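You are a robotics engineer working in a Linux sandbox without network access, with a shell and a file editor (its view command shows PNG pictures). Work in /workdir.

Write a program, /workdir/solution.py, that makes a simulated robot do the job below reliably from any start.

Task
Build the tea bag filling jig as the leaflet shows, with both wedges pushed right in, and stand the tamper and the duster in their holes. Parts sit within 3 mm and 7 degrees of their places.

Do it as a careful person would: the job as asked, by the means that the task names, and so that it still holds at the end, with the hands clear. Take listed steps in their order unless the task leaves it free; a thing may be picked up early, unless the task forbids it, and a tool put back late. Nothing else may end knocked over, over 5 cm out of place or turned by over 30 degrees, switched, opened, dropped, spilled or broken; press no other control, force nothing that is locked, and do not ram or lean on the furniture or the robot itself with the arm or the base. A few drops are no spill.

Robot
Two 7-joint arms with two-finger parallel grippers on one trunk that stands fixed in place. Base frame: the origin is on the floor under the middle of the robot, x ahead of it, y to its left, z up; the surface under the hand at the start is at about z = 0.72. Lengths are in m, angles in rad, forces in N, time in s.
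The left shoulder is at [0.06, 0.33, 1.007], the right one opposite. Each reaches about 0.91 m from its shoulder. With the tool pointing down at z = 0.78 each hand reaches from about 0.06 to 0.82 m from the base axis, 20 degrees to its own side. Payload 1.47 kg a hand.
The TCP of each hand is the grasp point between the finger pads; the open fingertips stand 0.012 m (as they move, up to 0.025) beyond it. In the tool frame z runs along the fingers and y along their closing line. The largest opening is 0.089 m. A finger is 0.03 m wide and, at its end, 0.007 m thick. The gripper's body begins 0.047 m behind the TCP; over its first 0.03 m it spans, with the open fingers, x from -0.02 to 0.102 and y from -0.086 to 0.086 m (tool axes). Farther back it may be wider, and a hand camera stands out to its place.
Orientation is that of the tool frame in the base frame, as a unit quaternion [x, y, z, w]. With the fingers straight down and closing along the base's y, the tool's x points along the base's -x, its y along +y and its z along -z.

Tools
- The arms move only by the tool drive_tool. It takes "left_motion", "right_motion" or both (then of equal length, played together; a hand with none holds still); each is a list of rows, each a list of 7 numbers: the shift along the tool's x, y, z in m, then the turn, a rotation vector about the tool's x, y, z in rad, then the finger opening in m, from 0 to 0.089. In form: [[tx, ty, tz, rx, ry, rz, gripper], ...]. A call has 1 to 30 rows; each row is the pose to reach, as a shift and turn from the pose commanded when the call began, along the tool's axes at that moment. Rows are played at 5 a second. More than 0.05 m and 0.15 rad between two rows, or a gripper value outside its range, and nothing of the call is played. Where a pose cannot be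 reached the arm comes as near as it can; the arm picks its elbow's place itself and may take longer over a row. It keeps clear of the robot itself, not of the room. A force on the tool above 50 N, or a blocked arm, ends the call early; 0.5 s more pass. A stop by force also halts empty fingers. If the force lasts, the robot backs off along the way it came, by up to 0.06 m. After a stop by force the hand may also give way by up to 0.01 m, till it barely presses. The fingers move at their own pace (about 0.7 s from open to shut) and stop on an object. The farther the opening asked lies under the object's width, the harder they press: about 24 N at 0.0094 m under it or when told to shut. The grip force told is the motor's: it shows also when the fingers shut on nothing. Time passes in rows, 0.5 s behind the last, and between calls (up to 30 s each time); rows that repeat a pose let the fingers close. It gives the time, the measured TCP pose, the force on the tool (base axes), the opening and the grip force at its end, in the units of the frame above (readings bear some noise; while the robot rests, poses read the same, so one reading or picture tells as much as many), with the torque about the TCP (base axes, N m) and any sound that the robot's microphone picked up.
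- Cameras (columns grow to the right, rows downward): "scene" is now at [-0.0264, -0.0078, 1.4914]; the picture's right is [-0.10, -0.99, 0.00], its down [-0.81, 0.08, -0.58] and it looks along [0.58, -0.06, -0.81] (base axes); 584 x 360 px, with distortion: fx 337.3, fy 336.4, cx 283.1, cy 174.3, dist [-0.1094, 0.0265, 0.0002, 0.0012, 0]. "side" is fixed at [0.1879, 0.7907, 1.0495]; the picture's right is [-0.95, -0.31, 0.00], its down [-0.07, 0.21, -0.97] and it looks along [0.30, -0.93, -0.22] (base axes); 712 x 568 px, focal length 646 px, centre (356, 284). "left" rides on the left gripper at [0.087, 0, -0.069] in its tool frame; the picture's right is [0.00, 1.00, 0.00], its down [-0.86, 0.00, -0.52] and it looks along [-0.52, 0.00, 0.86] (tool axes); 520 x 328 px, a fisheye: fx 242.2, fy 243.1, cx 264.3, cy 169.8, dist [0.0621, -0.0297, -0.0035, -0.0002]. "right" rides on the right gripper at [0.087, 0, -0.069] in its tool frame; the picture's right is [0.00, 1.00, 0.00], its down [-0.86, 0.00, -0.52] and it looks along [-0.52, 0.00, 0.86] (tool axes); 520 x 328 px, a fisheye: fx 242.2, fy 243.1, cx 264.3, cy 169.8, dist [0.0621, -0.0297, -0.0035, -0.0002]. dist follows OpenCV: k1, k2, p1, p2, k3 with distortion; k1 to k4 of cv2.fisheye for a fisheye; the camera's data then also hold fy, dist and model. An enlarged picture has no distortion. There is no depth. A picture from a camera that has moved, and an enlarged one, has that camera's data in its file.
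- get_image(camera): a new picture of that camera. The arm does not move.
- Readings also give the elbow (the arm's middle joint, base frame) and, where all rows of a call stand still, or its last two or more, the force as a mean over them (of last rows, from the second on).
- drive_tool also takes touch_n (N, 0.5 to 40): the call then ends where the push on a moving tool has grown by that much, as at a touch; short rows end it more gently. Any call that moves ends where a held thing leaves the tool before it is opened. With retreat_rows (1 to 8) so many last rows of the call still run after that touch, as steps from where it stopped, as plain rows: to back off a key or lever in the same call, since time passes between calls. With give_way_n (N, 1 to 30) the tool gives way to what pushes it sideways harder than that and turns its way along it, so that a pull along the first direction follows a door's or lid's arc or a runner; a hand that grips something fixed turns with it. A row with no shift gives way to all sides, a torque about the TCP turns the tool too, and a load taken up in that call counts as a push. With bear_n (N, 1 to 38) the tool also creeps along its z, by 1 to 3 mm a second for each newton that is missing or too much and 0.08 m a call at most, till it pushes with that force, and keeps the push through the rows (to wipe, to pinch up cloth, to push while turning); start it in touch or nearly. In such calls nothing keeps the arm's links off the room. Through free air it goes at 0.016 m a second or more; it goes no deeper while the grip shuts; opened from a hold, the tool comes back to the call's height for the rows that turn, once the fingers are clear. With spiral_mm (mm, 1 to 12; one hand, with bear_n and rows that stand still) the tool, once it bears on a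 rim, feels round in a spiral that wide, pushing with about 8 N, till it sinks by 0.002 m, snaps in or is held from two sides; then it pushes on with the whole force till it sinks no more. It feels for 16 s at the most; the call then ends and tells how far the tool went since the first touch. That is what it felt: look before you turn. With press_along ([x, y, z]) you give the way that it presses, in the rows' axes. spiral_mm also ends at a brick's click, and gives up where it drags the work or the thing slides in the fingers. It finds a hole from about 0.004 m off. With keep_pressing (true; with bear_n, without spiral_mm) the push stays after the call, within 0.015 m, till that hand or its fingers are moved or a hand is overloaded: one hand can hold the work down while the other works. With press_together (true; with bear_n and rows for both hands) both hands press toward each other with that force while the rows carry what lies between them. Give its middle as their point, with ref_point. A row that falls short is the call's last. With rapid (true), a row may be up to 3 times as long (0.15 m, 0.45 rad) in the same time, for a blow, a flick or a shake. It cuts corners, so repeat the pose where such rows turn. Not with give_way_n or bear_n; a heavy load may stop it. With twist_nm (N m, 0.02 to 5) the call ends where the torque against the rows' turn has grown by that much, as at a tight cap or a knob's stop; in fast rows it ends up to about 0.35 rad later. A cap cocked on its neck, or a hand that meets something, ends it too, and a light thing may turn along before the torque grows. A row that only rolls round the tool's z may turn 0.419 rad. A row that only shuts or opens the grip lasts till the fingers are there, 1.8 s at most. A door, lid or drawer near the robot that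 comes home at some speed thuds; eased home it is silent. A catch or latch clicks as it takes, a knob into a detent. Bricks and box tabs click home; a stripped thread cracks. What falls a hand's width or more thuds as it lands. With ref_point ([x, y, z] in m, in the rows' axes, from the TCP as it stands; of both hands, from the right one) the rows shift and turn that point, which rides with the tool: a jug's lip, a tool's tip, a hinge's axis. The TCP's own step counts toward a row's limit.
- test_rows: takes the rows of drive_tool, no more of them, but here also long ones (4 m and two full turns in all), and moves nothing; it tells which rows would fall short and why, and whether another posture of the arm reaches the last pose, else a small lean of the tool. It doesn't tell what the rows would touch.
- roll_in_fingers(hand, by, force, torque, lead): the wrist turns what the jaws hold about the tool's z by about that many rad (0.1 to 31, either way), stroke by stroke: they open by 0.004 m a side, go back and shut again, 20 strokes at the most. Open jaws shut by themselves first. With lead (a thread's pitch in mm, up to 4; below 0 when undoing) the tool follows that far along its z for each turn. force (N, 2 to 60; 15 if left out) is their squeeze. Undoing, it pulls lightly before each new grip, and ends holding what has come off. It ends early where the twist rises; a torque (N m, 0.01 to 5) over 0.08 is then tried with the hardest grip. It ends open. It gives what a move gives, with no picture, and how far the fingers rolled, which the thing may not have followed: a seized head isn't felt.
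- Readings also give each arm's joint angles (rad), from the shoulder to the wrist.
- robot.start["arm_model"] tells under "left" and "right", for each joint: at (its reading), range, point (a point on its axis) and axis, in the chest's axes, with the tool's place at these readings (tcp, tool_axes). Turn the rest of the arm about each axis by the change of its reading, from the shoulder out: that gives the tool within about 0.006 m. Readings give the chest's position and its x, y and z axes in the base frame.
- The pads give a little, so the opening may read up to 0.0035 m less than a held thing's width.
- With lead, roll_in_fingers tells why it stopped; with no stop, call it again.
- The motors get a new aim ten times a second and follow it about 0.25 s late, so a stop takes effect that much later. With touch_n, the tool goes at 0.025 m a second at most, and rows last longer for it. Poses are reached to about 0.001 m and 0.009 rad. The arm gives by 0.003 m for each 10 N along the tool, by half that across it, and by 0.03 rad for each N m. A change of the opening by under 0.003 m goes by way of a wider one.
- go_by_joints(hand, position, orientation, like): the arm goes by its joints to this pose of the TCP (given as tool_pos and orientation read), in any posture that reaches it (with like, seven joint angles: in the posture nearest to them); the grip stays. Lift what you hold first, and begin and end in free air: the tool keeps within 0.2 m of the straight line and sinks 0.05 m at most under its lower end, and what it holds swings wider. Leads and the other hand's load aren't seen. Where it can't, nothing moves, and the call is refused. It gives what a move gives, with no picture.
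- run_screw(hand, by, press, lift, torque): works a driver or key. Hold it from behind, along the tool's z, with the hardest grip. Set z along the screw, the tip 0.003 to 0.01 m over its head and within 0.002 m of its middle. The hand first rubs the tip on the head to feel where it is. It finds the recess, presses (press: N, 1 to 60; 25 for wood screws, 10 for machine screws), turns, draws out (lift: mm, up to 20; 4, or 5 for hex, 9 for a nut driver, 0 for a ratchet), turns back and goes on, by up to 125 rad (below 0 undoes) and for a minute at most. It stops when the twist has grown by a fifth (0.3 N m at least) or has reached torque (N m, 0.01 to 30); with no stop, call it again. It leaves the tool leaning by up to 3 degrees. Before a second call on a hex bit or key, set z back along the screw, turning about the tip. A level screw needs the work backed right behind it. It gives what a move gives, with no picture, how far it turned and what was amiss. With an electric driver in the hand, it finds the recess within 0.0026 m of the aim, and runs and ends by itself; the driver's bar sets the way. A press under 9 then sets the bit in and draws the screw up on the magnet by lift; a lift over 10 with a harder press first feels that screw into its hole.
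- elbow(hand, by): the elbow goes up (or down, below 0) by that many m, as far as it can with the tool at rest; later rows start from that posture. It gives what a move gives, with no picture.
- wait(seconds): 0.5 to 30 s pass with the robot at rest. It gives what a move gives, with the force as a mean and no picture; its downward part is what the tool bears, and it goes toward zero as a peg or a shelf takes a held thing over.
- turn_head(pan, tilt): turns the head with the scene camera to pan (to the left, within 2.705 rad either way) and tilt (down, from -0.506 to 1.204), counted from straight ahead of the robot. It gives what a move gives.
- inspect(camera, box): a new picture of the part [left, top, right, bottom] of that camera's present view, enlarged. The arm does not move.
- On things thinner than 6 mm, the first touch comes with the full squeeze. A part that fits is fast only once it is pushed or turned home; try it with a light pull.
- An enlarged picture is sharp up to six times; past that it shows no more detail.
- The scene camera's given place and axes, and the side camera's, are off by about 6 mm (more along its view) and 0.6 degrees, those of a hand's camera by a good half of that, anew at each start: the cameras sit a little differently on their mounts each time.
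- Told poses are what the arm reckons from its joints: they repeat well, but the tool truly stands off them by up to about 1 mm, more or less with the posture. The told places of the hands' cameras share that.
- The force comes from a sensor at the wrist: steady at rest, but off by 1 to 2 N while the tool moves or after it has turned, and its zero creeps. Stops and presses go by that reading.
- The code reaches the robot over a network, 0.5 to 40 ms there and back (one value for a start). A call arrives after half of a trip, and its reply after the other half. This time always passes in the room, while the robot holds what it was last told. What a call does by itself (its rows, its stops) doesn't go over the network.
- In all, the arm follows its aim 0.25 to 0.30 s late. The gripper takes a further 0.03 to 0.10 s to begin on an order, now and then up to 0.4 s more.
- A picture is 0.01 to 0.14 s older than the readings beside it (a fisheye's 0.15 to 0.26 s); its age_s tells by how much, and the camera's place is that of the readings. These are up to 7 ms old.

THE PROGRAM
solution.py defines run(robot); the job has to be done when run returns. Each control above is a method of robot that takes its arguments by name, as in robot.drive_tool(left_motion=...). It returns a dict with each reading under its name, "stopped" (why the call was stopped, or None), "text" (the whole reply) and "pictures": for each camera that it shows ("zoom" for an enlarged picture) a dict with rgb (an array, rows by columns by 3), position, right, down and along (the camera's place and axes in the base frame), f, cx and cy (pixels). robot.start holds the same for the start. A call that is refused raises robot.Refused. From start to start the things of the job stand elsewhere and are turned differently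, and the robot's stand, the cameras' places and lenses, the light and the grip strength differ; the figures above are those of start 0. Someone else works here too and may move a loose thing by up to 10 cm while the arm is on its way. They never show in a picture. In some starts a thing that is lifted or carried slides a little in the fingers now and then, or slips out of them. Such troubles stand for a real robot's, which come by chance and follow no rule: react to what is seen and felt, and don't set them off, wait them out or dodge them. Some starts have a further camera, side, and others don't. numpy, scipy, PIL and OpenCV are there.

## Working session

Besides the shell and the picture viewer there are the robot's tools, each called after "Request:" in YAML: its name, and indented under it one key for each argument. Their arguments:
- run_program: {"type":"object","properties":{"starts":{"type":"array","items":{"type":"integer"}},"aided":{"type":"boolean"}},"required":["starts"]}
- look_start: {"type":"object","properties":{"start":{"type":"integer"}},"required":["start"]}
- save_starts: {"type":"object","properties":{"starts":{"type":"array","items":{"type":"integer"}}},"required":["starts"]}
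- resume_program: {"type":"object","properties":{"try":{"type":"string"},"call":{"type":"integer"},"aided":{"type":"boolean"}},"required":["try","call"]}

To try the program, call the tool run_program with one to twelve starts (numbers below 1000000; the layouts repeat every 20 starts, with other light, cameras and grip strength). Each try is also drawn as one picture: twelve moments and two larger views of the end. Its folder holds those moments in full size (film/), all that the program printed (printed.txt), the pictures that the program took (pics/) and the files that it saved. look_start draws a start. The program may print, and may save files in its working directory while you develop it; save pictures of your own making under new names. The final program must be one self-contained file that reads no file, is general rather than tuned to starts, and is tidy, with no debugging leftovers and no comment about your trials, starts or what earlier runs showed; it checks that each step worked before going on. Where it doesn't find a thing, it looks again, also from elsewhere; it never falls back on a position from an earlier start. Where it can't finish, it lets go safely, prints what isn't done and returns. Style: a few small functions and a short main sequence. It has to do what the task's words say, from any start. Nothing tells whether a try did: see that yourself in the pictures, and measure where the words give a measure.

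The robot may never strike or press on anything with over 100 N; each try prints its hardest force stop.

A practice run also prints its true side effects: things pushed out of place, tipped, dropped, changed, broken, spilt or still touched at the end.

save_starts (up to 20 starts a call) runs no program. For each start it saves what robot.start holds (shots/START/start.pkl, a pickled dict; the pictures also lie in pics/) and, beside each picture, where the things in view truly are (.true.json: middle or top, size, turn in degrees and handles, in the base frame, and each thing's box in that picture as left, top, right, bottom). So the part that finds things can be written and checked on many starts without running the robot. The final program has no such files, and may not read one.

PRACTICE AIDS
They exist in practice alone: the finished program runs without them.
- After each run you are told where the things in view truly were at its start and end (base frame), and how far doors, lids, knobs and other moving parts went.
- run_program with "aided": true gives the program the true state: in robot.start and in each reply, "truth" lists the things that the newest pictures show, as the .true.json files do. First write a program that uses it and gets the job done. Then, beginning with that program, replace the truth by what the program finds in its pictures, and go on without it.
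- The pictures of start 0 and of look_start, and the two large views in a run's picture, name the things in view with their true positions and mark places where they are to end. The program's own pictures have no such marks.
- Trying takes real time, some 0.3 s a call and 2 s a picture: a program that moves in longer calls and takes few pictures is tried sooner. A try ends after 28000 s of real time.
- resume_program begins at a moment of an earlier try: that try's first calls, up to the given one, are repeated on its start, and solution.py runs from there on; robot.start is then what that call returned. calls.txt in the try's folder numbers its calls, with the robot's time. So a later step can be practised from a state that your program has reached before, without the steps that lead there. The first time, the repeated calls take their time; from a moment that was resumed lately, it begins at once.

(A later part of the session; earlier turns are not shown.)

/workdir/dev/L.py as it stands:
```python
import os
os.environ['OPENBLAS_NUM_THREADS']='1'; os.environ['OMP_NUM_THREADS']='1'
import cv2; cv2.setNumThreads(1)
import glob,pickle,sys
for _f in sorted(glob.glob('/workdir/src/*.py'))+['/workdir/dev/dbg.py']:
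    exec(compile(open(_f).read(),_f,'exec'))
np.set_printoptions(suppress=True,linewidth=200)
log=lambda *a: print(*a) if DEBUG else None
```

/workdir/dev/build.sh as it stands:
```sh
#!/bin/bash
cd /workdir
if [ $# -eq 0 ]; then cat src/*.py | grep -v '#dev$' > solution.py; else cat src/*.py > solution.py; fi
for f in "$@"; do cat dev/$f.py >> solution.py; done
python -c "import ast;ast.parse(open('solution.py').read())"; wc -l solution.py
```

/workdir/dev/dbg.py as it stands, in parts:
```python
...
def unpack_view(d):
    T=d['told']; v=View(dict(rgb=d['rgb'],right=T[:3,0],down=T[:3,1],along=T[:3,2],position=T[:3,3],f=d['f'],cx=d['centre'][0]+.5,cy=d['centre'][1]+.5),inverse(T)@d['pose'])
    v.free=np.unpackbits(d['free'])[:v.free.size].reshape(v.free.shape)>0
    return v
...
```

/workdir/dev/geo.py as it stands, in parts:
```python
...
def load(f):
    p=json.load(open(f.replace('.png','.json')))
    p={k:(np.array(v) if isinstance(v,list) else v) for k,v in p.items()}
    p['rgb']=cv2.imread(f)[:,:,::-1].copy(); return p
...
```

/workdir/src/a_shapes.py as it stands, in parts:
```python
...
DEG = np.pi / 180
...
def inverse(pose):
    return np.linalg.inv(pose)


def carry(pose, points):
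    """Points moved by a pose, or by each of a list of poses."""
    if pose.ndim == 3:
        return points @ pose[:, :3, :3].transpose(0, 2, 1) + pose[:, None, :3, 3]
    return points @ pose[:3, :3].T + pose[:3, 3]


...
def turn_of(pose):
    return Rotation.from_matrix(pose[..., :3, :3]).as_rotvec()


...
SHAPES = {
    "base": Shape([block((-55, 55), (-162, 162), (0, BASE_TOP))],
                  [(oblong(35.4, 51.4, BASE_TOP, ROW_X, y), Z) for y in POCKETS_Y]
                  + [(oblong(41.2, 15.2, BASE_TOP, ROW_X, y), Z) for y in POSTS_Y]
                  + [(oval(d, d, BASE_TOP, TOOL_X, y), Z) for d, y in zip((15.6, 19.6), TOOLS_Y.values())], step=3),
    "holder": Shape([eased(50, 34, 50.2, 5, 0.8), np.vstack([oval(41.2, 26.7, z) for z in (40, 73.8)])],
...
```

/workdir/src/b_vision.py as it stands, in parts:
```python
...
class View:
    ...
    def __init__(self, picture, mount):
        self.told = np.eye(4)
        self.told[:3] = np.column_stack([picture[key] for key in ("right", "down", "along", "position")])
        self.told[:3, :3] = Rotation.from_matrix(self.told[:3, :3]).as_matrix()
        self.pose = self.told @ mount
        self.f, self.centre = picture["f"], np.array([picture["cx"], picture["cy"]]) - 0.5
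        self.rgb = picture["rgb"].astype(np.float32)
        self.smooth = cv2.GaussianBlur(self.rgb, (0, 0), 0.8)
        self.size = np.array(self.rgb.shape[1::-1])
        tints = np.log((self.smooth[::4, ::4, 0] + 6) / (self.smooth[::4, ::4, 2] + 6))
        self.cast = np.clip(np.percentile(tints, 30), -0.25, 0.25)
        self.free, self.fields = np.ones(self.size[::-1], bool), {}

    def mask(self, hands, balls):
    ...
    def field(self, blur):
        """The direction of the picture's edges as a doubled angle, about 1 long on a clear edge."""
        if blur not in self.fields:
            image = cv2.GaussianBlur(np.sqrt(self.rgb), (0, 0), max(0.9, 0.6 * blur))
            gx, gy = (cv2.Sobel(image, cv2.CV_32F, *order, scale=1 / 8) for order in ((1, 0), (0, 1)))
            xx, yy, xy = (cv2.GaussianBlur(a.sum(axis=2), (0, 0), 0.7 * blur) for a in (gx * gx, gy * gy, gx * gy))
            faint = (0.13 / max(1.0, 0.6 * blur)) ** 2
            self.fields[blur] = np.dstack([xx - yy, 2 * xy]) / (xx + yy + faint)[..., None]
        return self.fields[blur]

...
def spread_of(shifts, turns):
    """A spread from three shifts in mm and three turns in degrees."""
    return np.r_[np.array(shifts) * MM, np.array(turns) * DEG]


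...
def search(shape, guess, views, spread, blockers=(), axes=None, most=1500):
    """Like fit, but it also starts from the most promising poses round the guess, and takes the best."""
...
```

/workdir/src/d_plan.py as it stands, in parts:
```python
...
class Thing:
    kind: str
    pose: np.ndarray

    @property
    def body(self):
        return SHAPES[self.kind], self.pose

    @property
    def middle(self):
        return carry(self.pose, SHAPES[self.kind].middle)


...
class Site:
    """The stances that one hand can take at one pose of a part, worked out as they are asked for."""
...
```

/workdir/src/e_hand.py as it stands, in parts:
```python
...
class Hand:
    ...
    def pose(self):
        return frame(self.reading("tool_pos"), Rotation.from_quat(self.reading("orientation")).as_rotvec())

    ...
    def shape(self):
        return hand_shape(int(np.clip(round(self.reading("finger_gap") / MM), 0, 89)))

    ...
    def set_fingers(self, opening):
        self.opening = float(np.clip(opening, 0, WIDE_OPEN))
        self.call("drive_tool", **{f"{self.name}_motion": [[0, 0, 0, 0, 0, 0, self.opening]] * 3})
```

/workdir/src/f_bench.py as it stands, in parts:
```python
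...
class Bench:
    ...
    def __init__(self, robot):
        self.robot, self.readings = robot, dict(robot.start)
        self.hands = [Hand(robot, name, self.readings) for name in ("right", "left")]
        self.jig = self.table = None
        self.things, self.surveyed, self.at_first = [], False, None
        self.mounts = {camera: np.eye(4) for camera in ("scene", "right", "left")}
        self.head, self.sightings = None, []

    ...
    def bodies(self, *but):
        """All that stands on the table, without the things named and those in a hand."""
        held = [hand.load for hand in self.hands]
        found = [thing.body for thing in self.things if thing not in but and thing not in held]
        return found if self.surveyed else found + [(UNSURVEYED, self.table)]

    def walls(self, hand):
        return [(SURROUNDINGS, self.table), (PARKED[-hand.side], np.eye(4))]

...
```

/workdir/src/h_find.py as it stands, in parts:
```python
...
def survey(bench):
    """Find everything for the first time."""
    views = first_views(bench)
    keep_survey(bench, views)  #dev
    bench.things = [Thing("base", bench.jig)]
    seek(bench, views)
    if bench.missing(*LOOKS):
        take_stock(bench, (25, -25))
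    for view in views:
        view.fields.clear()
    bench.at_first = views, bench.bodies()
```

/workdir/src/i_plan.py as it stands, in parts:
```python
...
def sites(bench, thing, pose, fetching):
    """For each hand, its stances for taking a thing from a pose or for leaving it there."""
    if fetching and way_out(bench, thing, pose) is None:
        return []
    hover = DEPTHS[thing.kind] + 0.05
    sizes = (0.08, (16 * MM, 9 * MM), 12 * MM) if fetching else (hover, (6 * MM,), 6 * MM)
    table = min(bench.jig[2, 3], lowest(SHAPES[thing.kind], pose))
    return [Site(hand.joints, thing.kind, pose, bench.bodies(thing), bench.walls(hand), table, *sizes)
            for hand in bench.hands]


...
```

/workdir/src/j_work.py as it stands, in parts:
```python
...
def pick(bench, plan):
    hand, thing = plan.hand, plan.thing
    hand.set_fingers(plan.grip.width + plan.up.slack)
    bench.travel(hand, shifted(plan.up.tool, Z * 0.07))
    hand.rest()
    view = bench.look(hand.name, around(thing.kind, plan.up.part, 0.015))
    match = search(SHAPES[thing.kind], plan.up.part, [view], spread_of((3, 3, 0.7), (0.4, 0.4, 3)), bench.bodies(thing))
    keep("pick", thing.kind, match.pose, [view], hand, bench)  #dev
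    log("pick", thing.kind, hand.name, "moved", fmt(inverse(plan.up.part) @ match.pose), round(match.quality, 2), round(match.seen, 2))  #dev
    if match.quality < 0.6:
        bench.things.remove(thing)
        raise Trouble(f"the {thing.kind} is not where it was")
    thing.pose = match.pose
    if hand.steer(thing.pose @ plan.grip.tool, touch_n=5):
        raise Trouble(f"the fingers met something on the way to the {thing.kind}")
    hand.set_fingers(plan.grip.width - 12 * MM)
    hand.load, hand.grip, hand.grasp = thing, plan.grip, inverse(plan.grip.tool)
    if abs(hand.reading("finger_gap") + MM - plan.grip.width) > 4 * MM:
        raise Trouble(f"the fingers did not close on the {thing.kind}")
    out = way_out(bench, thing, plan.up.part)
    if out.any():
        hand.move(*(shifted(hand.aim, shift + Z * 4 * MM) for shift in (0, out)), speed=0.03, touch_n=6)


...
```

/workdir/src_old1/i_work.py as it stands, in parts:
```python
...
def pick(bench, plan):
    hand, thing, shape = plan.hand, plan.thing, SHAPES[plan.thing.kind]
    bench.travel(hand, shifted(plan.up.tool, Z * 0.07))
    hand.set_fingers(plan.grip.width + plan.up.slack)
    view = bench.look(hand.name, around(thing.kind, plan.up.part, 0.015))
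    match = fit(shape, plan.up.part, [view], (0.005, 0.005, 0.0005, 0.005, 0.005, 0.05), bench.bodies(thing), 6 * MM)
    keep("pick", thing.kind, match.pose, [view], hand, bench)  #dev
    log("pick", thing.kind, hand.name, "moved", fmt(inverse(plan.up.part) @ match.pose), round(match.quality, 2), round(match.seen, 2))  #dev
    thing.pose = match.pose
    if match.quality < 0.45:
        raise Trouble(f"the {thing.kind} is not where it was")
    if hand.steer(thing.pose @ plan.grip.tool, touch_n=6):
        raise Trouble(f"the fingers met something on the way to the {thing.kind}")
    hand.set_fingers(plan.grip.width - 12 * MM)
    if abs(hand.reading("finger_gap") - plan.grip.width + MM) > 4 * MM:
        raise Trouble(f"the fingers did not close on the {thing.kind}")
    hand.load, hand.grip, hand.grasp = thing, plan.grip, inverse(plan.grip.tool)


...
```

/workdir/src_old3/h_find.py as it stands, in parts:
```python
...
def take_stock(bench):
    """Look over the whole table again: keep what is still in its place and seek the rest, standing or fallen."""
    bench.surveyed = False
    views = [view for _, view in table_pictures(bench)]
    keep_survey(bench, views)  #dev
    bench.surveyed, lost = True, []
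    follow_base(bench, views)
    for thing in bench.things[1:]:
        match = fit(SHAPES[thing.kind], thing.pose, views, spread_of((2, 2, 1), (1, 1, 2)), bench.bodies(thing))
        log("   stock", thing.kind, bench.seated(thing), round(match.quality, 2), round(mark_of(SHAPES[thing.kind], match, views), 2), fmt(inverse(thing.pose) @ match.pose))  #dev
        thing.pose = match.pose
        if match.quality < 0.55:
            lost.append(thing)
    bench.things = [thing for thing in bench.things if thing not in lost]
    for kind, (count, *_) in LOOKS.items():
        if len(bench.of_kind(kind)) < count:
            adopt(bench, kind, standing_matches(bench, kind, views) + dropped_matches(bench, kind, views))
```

View /workdir/v/p.png

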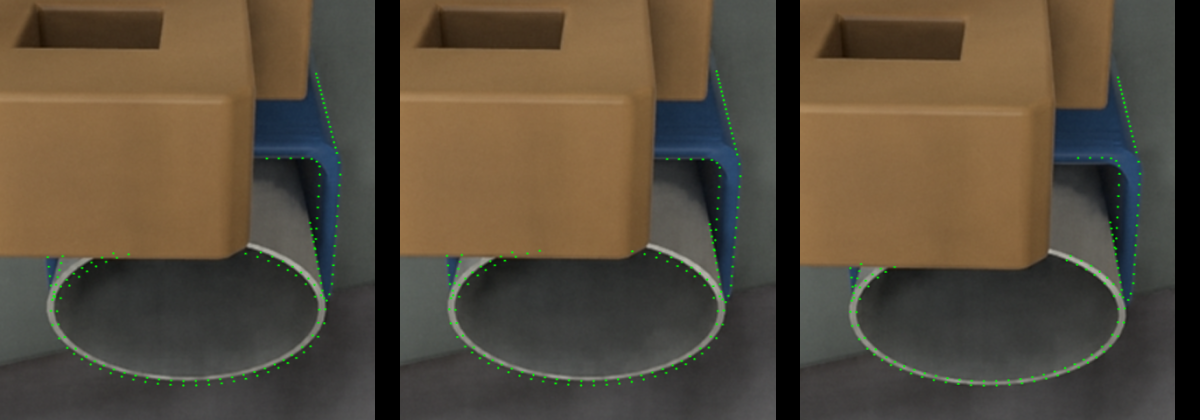

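```bash
cd /workdir; grep -H '^pick' runs/01[3-9]_*/log.txt | awk '$(NF-1)<0.68' | cut -c1-150; grep -A40 'pick funnel.* 0.52 ' runs/01[89]_*/log.txt | grep -e pick -e PLAN -e adopt | cut -c1-200; grep -h -B4 'pick funnel.* 0.52 ' runs/01[89]_*/log.txt | grep PLAN;  grep -h -A70 'pick funnel.* 0.52 ' runs/01[89]_*/log.txt | grep adopt
```

```text
runs/013_start5/log.txt:pick funnel right moved [ 0.9  0.9 -1. ] [ 0.04  0.22 -1.4 ] 0.67 0.74
runs/017_start5/log.txt:pick funnel left moved [-1.3  4.2 -0.1] [-0.04  0.02  0.18] 0.11 0.73
runs/017_start6/log.txt:pick funnel left moved [-0.2  0.3 -0. ] [-0.01 -0.    0.46] 0.11 0.74
runs/018_start22/log.txt:pick funnel right moved [-2.6 -0.9 -0.4] [ 0.01 -0.    2.17] 0.65 0.77
runs/018_start22/log.txt:pick funnel right moved [ 0.5 -5.1 -1.4] [-4.16  0.22 -1.18] 0.52 0.73
runs/018_start27/log.txt:pick funnel right moved [ 0.3 -6.2 -1.2] [-5.    0.07 -1.46] 0.23 0.86
runs/018_start37/log.txt:pick holder right moved [1.1 0.2 1.3] [ 0.2   0.05 -1.01] 0.67 0.86
runs/019_start24/log.txt:pick funnel right moved [ 0.  -0.1 -0.1] [-0.02  0.03  0.07] 0.18 0.78
runs/019_start36/log.txt:pick holder right moved [-2.8 -0.3 -0.2] [-0.01  0.3   0.26] 0.58 0.48
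runs/019_start36/log.txt:pick holder right moved [-2.3 -0.1  0.4] [-0.01  0.03 -0.08] 0.56 0.49
runs/018_start22/log.txt:pick funnel right moved [ 0.5 -5.1 -1.4] [-4.16  0.22 -1.18] 0.52 0.73
runs/018_start27/log.txt:pick funnel right moved [-2.3  2.   6.4] [1.06 0.52 0.32] 0.89 0.89
runs/018_start27/log.txt-PLAN bar funnel right 0.2 [-100.3 -335.6    7. ] [-57.24 -56.66 -76.28] [-100.1 -336.     7.2] [-57.17 -56.94 -76.47]
runs/018_start27/log.txt-pick funnel right moved [ 0.3 -6.2 -1.2] [-5.    0.07 -1.46] 0.23 0.86
PLAN funnel funnel right 2.65 [ -99.3 -381.5    8. ] [-56.79 -57.85 -75.89] [ 20. -93.  72.] [  0.  -0. -60.]
PLAN bar funnel right 0.22 [ -99.7 -336.3    7.1] [-57.2  -57.28 -76.34] [-100.1 -336.     7.2] [-57.17 -56.94 -76.47]
   adopt funnel 1.41 10 [-100.2 -381.3    7.6] [-57.61  56.73  74.82]
   adopt funnel 1.54 10 [-103.3 -336.5    6.8] [-65.62  50.06  89.97]
```

```bash
cd /workdir; cat > dev/t31.py <<'E'
exec(open('/workdir/dev/L.py').read())
for r in sys.argv[1:]:
    qs=[float(l.split()[-2]) for l in open(f'runs/{r}/log.txt') if l.startswith('pick')]
    for f,q in zip(sorted(glob.glob(f'runs/{r}/k*pick*')),qs):
        if q>0.75: continue
        d=pickle.load(open(f,'rb')); vs=[unpack_view(v) for v in d['views']]; sh=SHAPES[d['kind']]
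        bl=[(SHAPES[t[0]],t[1]) for t in d['things'] if np.abs(t[1]-d['pose'])[:3,3].max()>0.02 or t[0]!=d['kind']]
        m=search(sh,d['pose'],vs,spread_of((5,5,1.5),(3,3,6)),bl,most=4000)
        mid=sh.middle
        print(f[5:],q,round(m.quality,2),np.round((carry(m.pose,mid)-carry(d['pose'],mid))*1000,1),np.round(turn_of(m.pose@inverse(d['pose']))/DEG,1),round(d['pose'][2,2],2))
E
python dev/t31.py 017_start5 017_start6 018_start22 018_start27 018_start37 019_start24 019_start36
```

```text
017_start5/k083_pick_funnel.pkl 0.11 0.16 [-1.2  0.5  0.3] [1.4 1.  0.6] 1.0
017_start6/k065_pick_funnel.pkl 0.11 0.17 [10.   4.7 -0.4] [-1.3  1.2  3. ] 1.0
018_start22/k001_pick_holder.pkl 0.74 0.82 [ 0.2  0.5 -0.1] [ 0.5  0.  -0. ] 1.0
018_start22/k018_pick_upright.pkl 0.74 0.89 [-0.5 -0.2 -0.8] [ 0.1 -0.2 -0.1] 1.0
018_start22/k033_pick_funnel.pkl 0.65 1.0 [-0.1  0.3 -0.9] [ 0.7  0.3 -5.3] 1.0
018_start22/k055_pick_funnel.pkl 0.52 0.68 [ 1.8 -0.7 -3.8] [ 4.7 -1.8  2.2] 0.28
018_start27/k029_pick_funnel.pkl 0.23 0.29 [-8.5 -1.7 -2.3] [-3.1 -1.3 13.8] 0.29
018_start37/k001_pick_holder.pkl 0.67 0.89 [0.6 0.1 1. ] [ 0.1 -0.2  0.9] 1.0
019_start24/k041_pick_funnel.pkl 0.18 0.24 [ 4.1  7.6 -1.4] [-6.8  1.1 -3.5] 1.0
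019_start24/k066_pick_duster.pkl 0.75 0.87 [-0.2  0.1 -0.7] [-0.5 -0.4  1.4] 1.0
019_start36/k013_pick_holder.pkl 0.58 0.76 [-0.2 -1.1 -1.5] [-1.1  0.5 -0.3] 1.0
019_start36/k014_pick_holder.pkl 0.56 0.78 [-0.2 -1.7 -2. ] [-1.4  0.6  0.5] 1.0
```

```bash
cd /workdir; python - <<'E'
def sub(p,a,b,n=1):
    s=open(p).read(); assert s.count(a)>=1,(p,a); open(p,'w').write(s.replace(a,b))
sub('src/j_work.py','''    hand, thing = plan.hand, plan.thing
    hand.set_fingers(plan.grip.width + plan.up.slack)
''','''    hand, thing, shape = plan.hand, plan.thing, SHAPES[plan.thing.kind]
    bench.tried.append(plan.up.tool)
    hand.set_fingers(plan.grip.width + plan.up.slack)
''')
sub('src/j_work.py','''    match = search(SHAPES[thing.kind], plan.up.part, [view], spread_of((3, 3, 0.7), (0.4, 0.4, 3)), bench.bodies(thing))
''','''    match = search(shape, plan.up.part, [view], spread_of((3, 3, 0.7), (0.4, 0.4, 3)), bench.bodies(thing))
    if match.quality < 0.7:
        match = search(shape, match.pose, [view], spread_of((5, 5, 1.5), (3, 3, 6)), bench.bodies(thing), most=4000)
''')
sub('src/j_work.py','''    if match.quality < 0.6:
        bench.things.remove(thing)''','''    if match.quality < 0.55:
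        bench.things.remove(thing)''')
sub('src/f_bench.py',"self.things, self.surveyed, self.at_first = [], False, None","self.things, self.surveyed, self.at_first, self.tried = [], False, None, []")
sub('src/i_plan.py','''    return [Site(hand.joints, thing.kind, pose, bench.bodies(thing), bench.walls(hand), table, *sizes)
            for hand in bench.hands]
''','''    found = [Site(hand.joints, thing.kind, pose, bench.bodies(thing), bench.walls(hand), table, *sizes)
             for hand in bench.hands]
    for site, tool in product(found, bench.tried if fetching else ()):
        site.costs += 0.7 * np.all(np.abs(site.tools - tool) < (0.4, 0.4, 0.4, 0.02), axis=(2, 3))
    return found
''')
sub('src/i_plan.py','''"""For each hand, its stances for taking a thing from a pose or for leaving it there."""''','''"""For each hand, its stances for taking a thing from a pose (those tried before cost more) or for leaving it."""''')
sub('src/b_vision.py','''        self.rgb = picture["rgb"].astype(np.float32)
        self.smooth = cv2.GaussianBlur(self.rgb, (0, 0), 0.8)
        self.size = np.array(self.rgb.shape[1::-1])
''','''        self.rgb, self.size = picture["rgb"], np.array(picture["rgb"].shape[1::-1])
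        self.free, self.filtered = np.ones(self.size[::-1], bool), {}
''')
sub('src/b_vision.py','''        self.free, self.fields = np.ones(self.size[::-1], bool), {}
''','''
    @property
    def smooth(self):
        if "smooth" not in self.filtered:
            self.filtered["smooth"] = cv2.GaussianBlur(self.rgb.astype(np.float32), (0, 0), 0.8)
        return self.filtered["smooth"]
''')
sub('src/b_vision.py','self.fields','self.filtered')
sub('src/b_vision.py','np.sqrt(self.rgb)','np.sqrt(self.rgb, dtype=np.float32)')
sub('src/h_find.py','view.fields.clear()','view.filtered.clear()')
E
grep -n 'fields' src/*.py dev/dbg.py; cat dev/t21.py | head -20; cat dev/t18.py | head -30
```

```text
exec(open('/workdir/dev/L.py').read())
# offline take_stock on a saved vNNN.pkl
DEBUG=True
def stock_offline(f):
    D=os.path.dirname(f)
    d=pickle.load(open(f,'rb')); sn=pickle.load(open(sorted(glob.glob(D+'/s*_*.pkl'))[0],'rb')); b=offline(sn)
    b.at_first=([unpack_view(v) for v in pickle.load(open(sorted(glob.glob(D+'/v*.pkl'))[0],'rb'))['views']],[t.body for t in b.things])
    b.jig,b.table,b.things=d['jig'],d['table'],[Thing(*t[:2]) for t in d['things']]
    return b,[unpack_view(v) for v in d['views']]
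if __name__=='__main__' and len(sys.argv)>1:
  for f in sys.argv[1:]:
    b,vs=stock_offline(f); lines=[]
    log=lambda *a: lines.append(' '.join(map(str,a)))
    table_pictures=lambda b,s: [(0,v) for v in vs]; keep_survey=lambda *a:0
    t=time.time(); take_stock(b,(0,)); print(f,f'{time.time()-t:.0f}s',{k:LOOKS[k][0]-len(b.of_kind(k)) for k in LOOKS if LOOKS[k][0]!=len(b.of_kind(k))})
    print('   stock',*[l.split()[1][:3]+l.split()[4] for l in lines if 'stock' in l])
    for l in lines:
        if 'stock' not in l: print(l)
    import resource; print('peak MB',resource.getrusage(resource.RUSAGE_SELF).ru_maxrss//1024, [v.rgb.shape for v in vs[:5]],[list(v.fields) for v in vs[:5]])
exec(open('/workdir/dev/L.py').read())
# plan whole builds offline from the true layouts, including routes
class Fake:
    Refused=KeyError
for i in map(int,sys.argv[1:]):
    st=pickle.load(open(f'shots/{i}/start.pkl','rb')); R=Fake(); R.start=st
    b=Bench(R); b.jig=b.table=pickle.load(open(f'data/things{i}.pkl','rb'))[0][1]; b.surveyed=True; b.things=[Thing('base',b.jig)]
    if os.path.exists(f'data/things{i}.pkl'): b.things=[Thing(*t[:2]) for t in pickle.load(open(f'data/things{i}.pkl','rb'))]
    else:
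        for kind in LOOKS: find(b,kind,vs,rests(kind)[:1])
        pickle.dump([(t.kind,t.pose) for t in b.things],open(f'data/things{i}.pkl','wb'))
    out=[]; t0=time.time()
    for n in range(25):
        step=next(open_steps(b),None)
        if step is None: break
        if step[1] is pinch_home: b.locked.add(end_of(step[3])); continue
        kind,seat=step[2:]; things=b.loose(kind)
        t=time.time(); plan=next_move(b,kind,seat)
        if not plan: out.append('STUCK '+kind); break
        tag='' if sits(kind,plan.down.part,seat) else f'WAY({time.time()-t:.0f}s)'
        h=plan.hand; s=f"{tag}{plan.thing.kind[:2]}{h.name[0].upper()}{plan.cost:.1f}"
        h.aim=plan.up.tool; b.readings[h.name+'_joint angles']=h.joints.solve(h.aim[None])[0][0]; b.readings[h.name+'_finger_gap']=plan.grip.width
        h.load,h.grasp=plan.thing,inverse(plan.grip.tool); k=plan.thing.kind
        goal=shifted(plan.down.tool,Z*0.025) if tag else shifted(plan.down.tool,Z*0.02+(seat[:3,0] if k=='wedge' else Z)*(DEPTHS.get(k,0.016)+0.003))
        if not(tag and k=='bar'):
            try:
                r=b.route(h,goal); s+='v'*(len(r)-2)+(f"^{max(p[2,3] for p,_ in r)-0.72:.2f}" if len(r)>2 else '')
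            except Trouble: s+='NOROUTE'; r=[0]*3
            if len(r)>2 and os.environ.get('WHY'):
                A,B=b.lifts(h,h.aim,h.reading('joint angles')),b.lifts(h,goal); print(s,'lifts',len(A),len(B),np.round(h.aim[:3,3],2),np.round(goal[:3,3],2))
```

```bash
cd /workdir; sed -i 's/list(v.fields)/list(v.filtered)/' dev/t21.py; ls runs/019_start49/v* runs/019_start57/v*; python dev/t21.py $(ls runs/019_start49/v* | sed -n 2p) 2>&1 | cut -c1-200 | tail -5; dev/build.sh dbg
```

```text
runs/019_start49/v039.pkl
runs/019_start49/v430.pkl
runs/019_start49/v538.pkl
runs/019_start57/v039.pkl
runs/019_start57/v239.pkl
runs/019_start57/v533.pkl
   find funnel [0.18]
   find funnel [0.44]
   find funnel [0.47]
   adopt funnel 1.21 10 [-189.1  375.     6.8] [-8.88 73.04 13.47]
peak MB 383 [(359, 584, 3), (359, 584, 3), (359, 584, 3), (520, 520, 3), (520, 520, 3)] [['smooth', 1, 2, 3], ['smooth', 1, 2, 3], ['smooth', 1, 2, 3], ['smooth', 1, 2, 3], ['smooth', 1, 3, 5, 2, 4]]
1870 solution.py
```

Request:
run_program:
  starts: [20,25,30,31,32,33,35,38]

```text
start 20: the program ran to its end; ended at 756 s after 491 calls; force stops 0; side effects: none; picture: runs/021_start20/film.png
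truly, at the start (base frame, m): jig base middle [0.59, -0.115, 0.732], turned -90.0 degrees; bag holder middle [0.378, -0.13, 0.757], turned 71.0 degrees; bag holder middle [0.468, -0.508, 0.757], turned 53.0 degrees; bag holder middle [0.48, -0.412, 0.757], turned 1.0 degrees; bag holder middle [0.411, -0.39, 0.757], turned -128.0 degrees; upright middle [0.555, -0.452, 0.783], turned -43.0 degrees; upright middle [0.56, -0.361, 0.783], turned -163.0 degrees; funnel bar middle [0.46, -0.14, 0.726], turned -93.0 degrees; locking wedge middle [0.368, -0.038, 0.729], turned -65.0 degrees; locking wedge middle [0.372, 0.143, 0.729], turned 78.0 degrees; leaf funnel middle [0.436, 0.147, 0.757], turned -40.0 degrees; leaf funnel middle [0.629, 0.268, 0.761], turned -86.0 degrees; leaf funnel middle [0.598, 0.138, 0.757], turned 79.0 degrees; leaf funnel middle [0.425, 0.27, 0.757], turned -105.0 degrees; leaf tamper middle [0.632, -0.445, 0.771], turned -90.0 degrees; leaf duster middle [0.632, -0.5, 0.772], turned -90.0 degrees
truly, at the end (base frame, m): jig base middle [0.59, -0.115, 0.732], turned -90.0 degrees; bag holder middle [0.61, -0.208, 0.765], turned 90.0 degrees; bag holder middle [0.611, -0.146, 0.765], turned 90.0 degrees; bag holder middle [0.609, -0.084, 0.765], turned -90.0 degrees; bag holder middle [0.61, -0.022, 0.765], turned -90.0 degrees; upright middle [0.61, 0.025, 0.791], turned 90.0 degrees; upright middle [0.61, -0.255, 0.791], turned -90.0 degrees; funnel bar middle [0.611, -0.115, 0.83], turned -90.0 degrees; locking wedge middle [0.61, -0.262, 0.845], turned -90.0 degrees; locking wedge middle [0.611, 0.031, 0.845], turned 90.0 degrees; leaf funnel middle [0.611, -0.146, 0.83], turned -67.0 degrees; leaf funnel middle [0.61, -0.085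, 0.83], turned -119.0 degrees; leaf funnel middle [0.611, -0.209, 0.83], turned 89.0 degrees; leaf funnel middle [0.611, -0.021, 0.83], turned -120.0 degrees; leaf tamper middle [0.556, -0.065, 0.775], turned -44.0 degrees; leaf duster middle [0.555, -0.165, 0.776], turned -59.0 degrees
The jig is built.

start 25: the program ran to its end; ended at 743 s after 498 calls; force stops 0; side effects: none; picture: runs/021_start25/film.png
truly, at the start (base frame, m): jig base middle [0.64, -0.115, 0.732], turned -90.0 degrees; bag holder middle [0.448, -0.252, 0.757], turned -16.0 degrees; bag holder middle [0.441, -0.343, 0.757], turned -88.0 degrees; bag holder middle [0.53, -0.5, 0.757], turned -173.0 degrees; bag holder middle [0.515, -0.388, 0.757], turned 170.0 degrees; upright middle [0.458, -0.097, 0.783], turned -135.0 degrees; upright middle [0.448, -0.187, 0.783], turned -53.0 degrees; funnel bar middle [0.537, -0.138, 0.726], turned -90.0 degrees; locking wedge middle [0.453, 0.111, 0.729], turned 32.0 degrees; locking wedge middle [0.449, 0.166, 0.729], turned -62.0 degrees; leaf funnel middle [0.459, 0.281, 0.757], turned -43.0 degrees; leaf funnel middle [0.556, 0.276, 0.757], turned -66.0 degrees; leaf funnel middle [0.563, 0.163, 0.761], turned -93.0 degrees; leaf funnel middle [0.662, 0.127, 0.757], turned -152.0 degrees; leaf tamper middle [0.636, -0.435, 0.771], turned -107.0 degrees; leaf duster middle [0.62, -0.488, 0.772], turned -107.0 degrees
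truly, at the end (base frame, m): jig base middle [0.64, -0.115, 0.732], turned -90.0 degrees; bag holder middle [0.66, -0.022, 0.765], turned -90.0 degrees; bag holder middle [0.661, -0.208, 0.765], turned -90.0 degrees; bag holder middle [0.66, -0.146, 0.765], turned -90.0 degrees; bag holder middle [0.66, -0.084, 0.765], turned 90.0 degrees; upright middle [0.66, 0.025, 0.791], turned -90.0 degrees; upright middle [0.66, -0.255, 0.791], turned -90.0 degrees; funnel bar middle [0.66, -0.115, 0.83], turned -90.0 degrees; locking wedge middle [0.66, 0.031, 0.845], turned 90.0 degrees; locking wedge middle [0.66, -0.262, 0.845], turned -90.0 degrees; leaf funnel middle [0.661, -0.023, 0.83], turned -46.0 degrees; leaf funnel middle [0.661, -0.085, 0.83], turned -67.0 degrees; leaf funnel middle [0.66, -0.209, 0.83], turned -92.0 degrees; leaf funnel middle [0.661, -0.146, 0.83], turned -150.0 degrees; leaf tamper middle [0.606, -0.065, 0.775], turned -89.0 degrees; leaf duster middle [0.606, -0.166, 0.776], turned -75.0 degrees
The jig is built.

start 30: the program ran to its end; ended at 936 s after 598 calls; force stops 0; side effects: none; picture: runs/021_start30/film.png
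truly, at the start (base frame, m): jig base middle [0.64, -0.015, 0.732], turned -90.0 degrees; bag holder middle [0.538, -0.335, 0.757], turned 60.0 degrees; bag holder middle [0.442, -0.128, 0.757], turned -61.0 degrees; bag holder middle [0.454, -0.397, 0.757], turned -72.0 degrees; bag holder middle [0.526, -0.418, 0.757], turned 21.0 degrees; upright middle [0.518, -0.221, 0.783], turned 80.0 degrees; upright middle [0.572, -0.238, 0.783], turned 3.0 degrees; funnel bar middle [0.529, 0.008, 0.726], turned -93.0 degrees; locking wedge middle [0.495, 0.316, 0.729], turned -49.0 degrees; locking wedge middle [0.498, 0.392, 0.729], turned -39.0 degrees; leaf funnel middle [0.579, 0.379, 0.757], turned 123.0 degrees; leaf funnel middle [0.675, 0.389, 0.757], turned 23.0 degrees; leaf funnel middle [0.553, 0.25, 0.757], turned 95.0 degrees; leaf funnel middle [0.419, 0.338, 0.757], turned -151.0 degrees; leaf tamper middle [0.66, -0.352, 0.771], turned -96.0 degrees; leaf duster middle [0.655, -0.407, 0.772], turned -96.0 degrees
truly, at the end (base frame, m): jig base middle [0.64, -0.015, 0.732], turned -90.0 degrees; bag holder middle [0.66, -0.108, 0.765], turned 91.0 degrees; bag holder middle [0.659, -0.046, 0.765], turned -90.0 degrees; bag holder middle [0.66, 0.016, 0.765], turned 90.0 degrees; bag holder middle [0.661, 0.078, 0.765], turned -90.0 degrees; upright middle [0.66, -0.155, 0.791], turned 90.0 degrees; upright middle [0.66, 0.125, 0.791], turned 90.0 degrees; funnel bar middle [0.661, -0.015, 0.83], turned -90.0 degrees; locking wedge middle [0.661, -0.161, 0.845], turned -90.0 degrees; locking wedge middle [0.661, 0.13, 0.845], turned 90.0 degrees; leaf funnel middle [0.661, -0.046, 0.83], turned 78.0 degrees; leaf funnel middle [0.662, -0.108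, 0.83], turned -10.0 degrees; leaf funnel middle [0.662, 0.016, 0.83], turned 95.0 degrees; leaf funnel middle [0.662, 0.078, 0.83], turned -166.0 degrees; leaf tamper middle [0.606, 0.035, 0.775], turned -48.0 degrees; leaf duster middle [0.606, -0.065, 0.776], turned -60.0 degrees
Setback: the fingers met something on the way to the wedge.
Setback: the left hand was stopped on its way (stopped (left hand): the held thing left the tool; the commanded pose is now the measured one).
The jig is built.

start 31: the program ran to its end; ended at 1135 s after 660 calls; force stops 0; side effects: none; picture: runs/021_start31/film.png
truly, at the start (base frame, m): jig base middle [0.59, -0.165, 0.732], turned -90.0 degrees; bag holder middle [0.47, -0.391, 0.757], turned -116.0 degrees; bag holder middle [0.396, -0.367, 0.757], turned -123.0 degrees; bag holder middle [0.399, -0.518, 0.757], turned -32.0 degrees; bag holder middle [0.517, -0.54, 0.757], turned -134.0 degrees; upright middle [0.513, -0.474, 0.783], turned 62.0 degrees; upright middle [0.485, -0.598, 0.783], turned -85.0 degrees; funnel bar middle [0.425, -0.136, 0.726], turned 100.0 degrees; locking wedge middle [0.387, 0.169, 0.729], turned -47.0 degrees; locking wedge middle [0.394, 0.111, 0.729], turned -75.0 degrees; leaf funnel middle [0.614, 0.273, 0.757], turned -120.0 degrees; leaf funnel middle [0.607, 0.177, 0.761], turned -90.0 degrees; leaf funnel middle [0.617, 0.047, 0.757], turned 50.0 degrees; leaf funnel middle [0.516, 0.249, 0.757], turned 103.0 degrees; leaf tamper middle [0.608, -0.523, 0.771], turned -90.0 degrees; leaf duster middle [0.608, -0.578, 0.772], turned -90.0 degrees
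truly, at the end (base frame, m): jig base middle [0.59, -0.165, 0.732], turned -90.0 degrees; bag holder middle [0.61, -0.258, 0.765], turned -90.0 degrees; bag holder middle [0.609, -0.196, 0.765], turned -90.0 degrees; bag holder middle [0.61, -0.072, 0.765], turned -90.0 degrees; bag holder middle [0.611, -0.134, 0.765], turned -90.0 degrees; upright middle [0.61, -0.305, 0.791], turned 90.0 degrees; upright middle [0.61, -0.025, 0.791], turned 90.0 degrees; funnel bar middle [0.61, -0.166, 0.83], turned 90.0 degrees; locking wedge middle [0.611, -0.324, 0.845], turned -90.0 degrees; locking wedge middle [0.506, 0.068, 0.729], turned -54.0 degrees; leaf funnel middle [0.614, 0.273, 0.757], turned -120.0 degrees; leaf funnel middle [0.607, 0.177, 0.761], turned -90.0 degrees; leaf funnel middle [0.429, -0.075, 0.757], turned 136.0 degrees; leaf funnel middle [0.516, 0.249, 0.757], turned 103.0 degrees; leaf tamper middle [0.608, -0.523, 0.771], turned -90.0 degrees; leaf duster middle [0.608, -0.578, 0.772], turned -90.0 degrees
Setback: the right hand was stopped on its way (stopped (right hand): the held thing left the tool; the commanded pose is now the measured one).
Setback: the fingers did not close on the wedge.
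Setback: there is no way to bring a wedge to its seat.
Setback: there is no way to bring a wedge to its seat.
Setback: there is no way to bring a wedge to its seat.
Setback: there is no way to bring a wedge to its seat.
Setback: there is no way to bring a wedge to its seat.
Setback: there is no way to bring a wedge to its seat.
Setback: there is no way to bring a wedge to its seat.
Setback: there is no way to bring a wedge to its seat.
Setback: there is no way to bring a wedge to its seat.
Setback: there is no way to bring a wedge to its seat.
Not done: wedge to be set in, wedge to be pushed right in, funnel to be set in, funnel to be set in, funnel to be set in, funnel to be set in, tamper to be set in, duster to be set in.

start 32: the program ran to its end; ended at 782 s after 502 calls; force stops 0; side effects: none; picture: runs/021_start32/film.png
truly, at the start (base frame, m): jig base middle [0.59, -0.065, 0.732], turned -90.0 degrees; bag holder middle [0.482, -0.46, 0.757], turned 41.0 degrees; bag holder middle [0.382, -0.113, 0.757], turned 56.0 degrees; bag holder middle [0.386, -0.258, 0.757], turned -174.0 degrees; bag holder middle [0.469, -0.316, 0.757], turned -38.0 degrees; upright middle [0.534, -0.338, 0.783], turned -139.0 degrees; upright middle [0.387, -0.197, 0.783], turned -48.0 degrees; funnel bar middle [0.462, -0.084, 0.726], turned -91.0 degrees; locking wedge middle [0.394, 0.09, 0.729], turned -32.0 degrees; locking wedge middle [0.431, 0.256, 0.729], turned -9.0 degrees; leaf funnel middle [0.425, 0.346, 0.757], turned 96.0 degrees; leaf funnel middle [0.525, 0.351, 0.757], turned 94.0 degrees; leaf funnel middle [0.423, 0.183, 0.757], turned 114.0 degrees; leaf funnel middle [0.607, 0.193, 0.761], turned -90.0 degrees; leaf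 tamper middle [0.632, -0.395, 0.771], turned -90.0 degrees; leaf duster middle [0.632, -0.45, 0.772], turned -90.0 degrees
truly, at the end (base frame, m): jig base middle [0.59, -0.065, 0.732], turned -90.0 degrees; bag holder middle [0.611, -0.158, 0.765], turned 90.0 degrees; bag holder middle [0.61, -0.096, 0.765], turned -90.0 degrees; bag holder middle [0.61, 0.028, 0.765], turned -90.0 degrees; bag holder middle [0.61, -0.034, 0.765], turned -91.0 degrees; upright middle [0.61, 0.075, 0.791], turned -90.0 degrees; upright middle [0.61, -0.205, 0.791], turned -90.0 degrees; funnel bar middle [0.611, -0.065, 0.83], turned -90.0 degrees; locking wedge middle [0.611, -0.211, 0.845], turned -90.0 degrees; locking wedge middle [0.611, 0.081, 0.845], turned 90.0 degrees; leaf funnel middle [0.612, 0.028, 0.83], turned 69.0 degrees; leaf funnel middle [0.611, -0.035, 0.83], turned 62.0 degrees; leaf funnel middle [0.611, -0.158, 0.83], turned 86.0 degrees; leaf funnel middle [0.611, -0.096, 0.83], turned -120.0 degrees; leaf tamper middle [0.556, -0.015, 0.775], turned -47.0 degrees; leaf duster middle [0.556, -0.116, 0.776], turned -59.0 degrees
The jig is built.

start 33: the program ran to its end; ended at 738 s after 479 calls; force stops 0; side effects: none; picture: runs/021_start33/film.png
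truly, at the start (base frame, m): jig base middle [0.54, -0.115, 0.732], turned -90.0 degrees; bag holder middle [0.413, -0.454, 0.757], turned -139.0 degrees; bag holder middle [0.336, -0.177, 0.757], turned -161.0 degrees; bag holder middle [0.495, -0.392, 0.757], turned 27.0 degrees; bag holder middle [0.483, -0.476, 0.757], turned 103.0 degrees; upright middle [0.49, -0.306, 0.783], turned -84.0 degrees; upright middle [0.333, -0.414, 0.783], turned -172.0 degrees; funnel bar middle [0.422, -0.164, 0.726], turned -90.0 degrees; locking wedge middle [0.385, 0.149, 0.729], turned 160.0 degrees; locking wedge middle [0.355, 0.196, 0.729], turned -161.0 degrees; leaf funnel middle [0.498, 0.203, 0.761], turned -95.0 degrees; leaf funnel middle [0.389, 0.263, 0.757], turned 67.0 degrees; leaf funnel middle [0.491, 0.119, 0.761], turned -95.0 degrees; leaf funnel middle [0.511, 0.302, 0.757], turned -15.0 degrees; leaf tamper middle [0.576, -0.46, 0.771], turned -88.0 degrees; leaf duster middle [0.579, -0.515, 0.772], turned -88.0 degrees
truly, at the end (base frame, m): jig base middle [0.54, -0.115, 0.732], turned -90.0 degrees; bag holder middle [0.56, -0.208, 0.765], turned -90.0 degrees; bag holder middle [0.56, -0.022, 0.765], turned 90.0 degrees; bag holder middle [0.56, -0.084, 0.765], turned 91.0 degrees; bag holder middle [0.56, -0.146, 0.765], turned 90.0 degrees; upright middle [0.56, -0.255, 0.791], turned -90.0 degrees; upright middle [0.56, 0.025, 0.791], turned -90.0 degrees; funnel bar middle [0.56, -0.115, 0.83], turned -90.0 degrees; locking wedge middle [0.561, 0.031, 0.845], turned 90.0 degrees; locking wedge middle [0.56, -0.261, 0.845], turned -90.0 degrees; leaf funnel middle [0.561, -0.146, 0.83], turned -121.0 degrees; leaf funnel middle [0.561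, -0.021, 0.83], turned 52.0 degrees; leaf funnel middle [0.561, -0.208, 0.83], turned -133.0 degrees; leaf funnel middle [0.56, -0.084, 0.83], turned -45.0 degrees; leaf tamper middle [0.505, -0.065, 0.775], turned -46.0 degrees; leaf duster middle [0.505, -0.165, 0.776], turned -60.0 degrees
The jig is built.

start 35: the program ran to its end; ended at 1938 s after 1146 calls; force stops 0; side effects: none; picture: runs/021_start35/film.png
truly, at the start (base frame, m): jig base middle [0.59, -0.015, 0.732], turned -90.0 degrees; bag holder middle [0.436, -0.226, 0.757], turned 92.0 degrees; bag holder middle [0.482, -0.379, 0.757], turned -82.0 degrees; bag holder middle [0.505, -0.284, 0.757], turned 54.0 degrees; bag holder middle [0.415, -0.396, 0.757], turned 53.0 degrees; upright middle [0.392, -0.162, 0.783], turned -162.0 degrees; upright middle [0.538, -0.391, 0.783], turned 31.0 degrees; funnel bar middle [0.472, 0.026, 0.726], turned -91.0 degrees; locking wedge middle [0.423, 0.24, 0.729], turned 142.0 degrees; locking wedge middle [0.452, 0.301, 0.729], turned 97.0 degrees; leaf funnel middle [0.618, 0.375, 0.757], turned -98.0 degrees; leaf funnel middle [0.437, 0.404, 0.757], turned 81.0 degrees; leaf funnel middle [0.534, 0.245, 0.761], turned -87.0 degrees; leaf funnel middle [0.606, 0.197, 0.757], turned 126.0 degrees; leaf tamper middle [0.632, -0.345, 0.771], turned -90.0 degrees; leaf duster middle [0.632, -0.4, 0.772], turned -90.0 degrees
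truly, at the end (base frame, m): jig base middle [0.59, -0.015, 0.732], turned -90.0 degrees; bag holder middle [0.61, -0.108, 0.765], turned 91.0 degrees; bag holder middle [0.61, 0.078, 0.765], turned 90.0 degrees; bag holder middle [0.61, -0.046, 0.765], turned 90.0 degrees; bag holder middle [0.609, 0.017, 0.765], turned 90.0 degrees; upright middle [0.61, 0.125, 0.791], turned -90.0 degrees; upright middle [0.61, -0.155, 0.791], turned 90.0 degrees; funnel bar middle [0.61, -0.015, 0.83], turned -90.0 degrees; locking wedge middle [0.61, -0.161, 0.845], turned -90.0 degrees; locking wedge middle [0.611, 0.13, 0.845], turned 90.0 degrees; leaf funnel middle [0.61, -0.109, 0.83], turned -145.0 degrees; leaf funnel middle [0.61, -0.047, 0.83], turned 35.0 degrees; leaf funnel middle [0.61, 0.016, 0.83], turned -120.0 degrees; leaf funnel middle [0.611, 0.077, 0.83], turned 125.0 degrees; leaf tamper middle [0.529, 0.029, 0.75], turned -66.0 degrees; leaf duster middle [0.556, -0.065, 0.776], turned -60.0 degrees
Setback: the tamper is not in its seat.
Setback: the tamper is not in its seat.
Setback: there is no way to bring a tamper to its seat.
Setback: there is no way to bring a tamper to its seat.
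Setback: there is no way to bring a tamper to its seat.
Setback: there is no way to bring a tamper to its seat.
Setback: there is no way to bring a tamper to its seat.
Setback: there is no way to bring a tamper to its seat.
Setback: there is no way to bring a tamper to its seat.
Setback: there is no way to bring a tamper to its seat.
Setback: there is no way to bring a tamper to its seat.
Setback: there is no way to bring a tamper to its seat.
Not done: tamper to be set in.

start 38: the program ran to its end; ended at 758 s after 485 calls; force stops 0; side effects: none; picture: runs/021_start38/film.png
truly, at the start (base frame, m): jig base middle [0.54, -0.065, 0.732], turned -90.0 degrees; bag holder middle [0.409, -0.43, 0.757], turned 171.0 degrees; bag holder middle [0.337, -0.294, 0.757], turned 100.0 degrees; bag holder middle [0.408, -0.289, 0.757], turned 20.0 degrees; bag holder middle [0.502, -0.305, 0.757], turned 37.0 degrees; upright middle [0.366, -0.177, 0.783], turned 11.0 degrees; upright middle [0.476, -0.461, 0.783], turned -58.0 degrees; funnel bar middle [0.423, -0.072, 0.726], turned -89.0 degrees; locking wedge middle [0.348, 0.086, 0.729], turned -77.0 degrees; locking wedge middle [0.407, 0.33, 0.729], turned -106.0 degrees; leaf funnel middle [0.352, 0.26, 0.757], turned 162.0 degrees; leaf funnel middle [0.571, 0.253, 0.761], turned -103.0 degrees; leaf funnel middle [0.562, 0.351, 0.757], turned 146.0 degrees; leaf funnel middle [0.552, 0.171, 0.761], turned -103.0 degrees; leaf tamper middle [0.582, -0.395, 0.771], turned -90.0 degrees; leaf duster middle [0.582, -0.45, 0.772], turned -90.0 degrees
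truly, at the end (base frame, m): jig base middle [0.54, -0.065, 0.732], turned -90.0 degrees; bag holder middle [0.56, 0.028, 0.765], turned -90.0 degrees; bag holder middle [0.56, -0.034, 0.765], turned 90.0 degrees; bag holder middle [0.56, -0.096, 0.765], turned -90.0 degrees; bag holder middle [0.56, -0.158, 0.765], turned 90.0 degrees; upright middle [0.56, 0.075, 0.791], turned 90.0 degrees; upright middle [0.56, -0.205, 0.791], turned -90.0 degrees; funnel bar middle [0.56, -0.065, 0.83], turned -90.0 degrees; locking wedge middle [0.56, -0.211, 0.845], turned -90.0 degrees; locking wedge middle [0.561, 0.081, 0.845], turned 90.0 degrees; leaf funnel middle [0.56, 0.027, 0.83], turned 148.0 degrees; leaf funnel middle [0.56, -0.158, 0.83], turned -134.0 degrees; leaf funnel middle [0.56, -0.034, 0.83], turned 100.0 degrees; leaf funnel middle [0.56, -0.096, 0.83], turned -118.0 degrees; leaf tamper middle [0.506, -0.014, 0.775], turned -46.0 degrees; leaf duster middle [0.506, -0.115, 0.776], turned -58.0 degrees
The jig is built.
```

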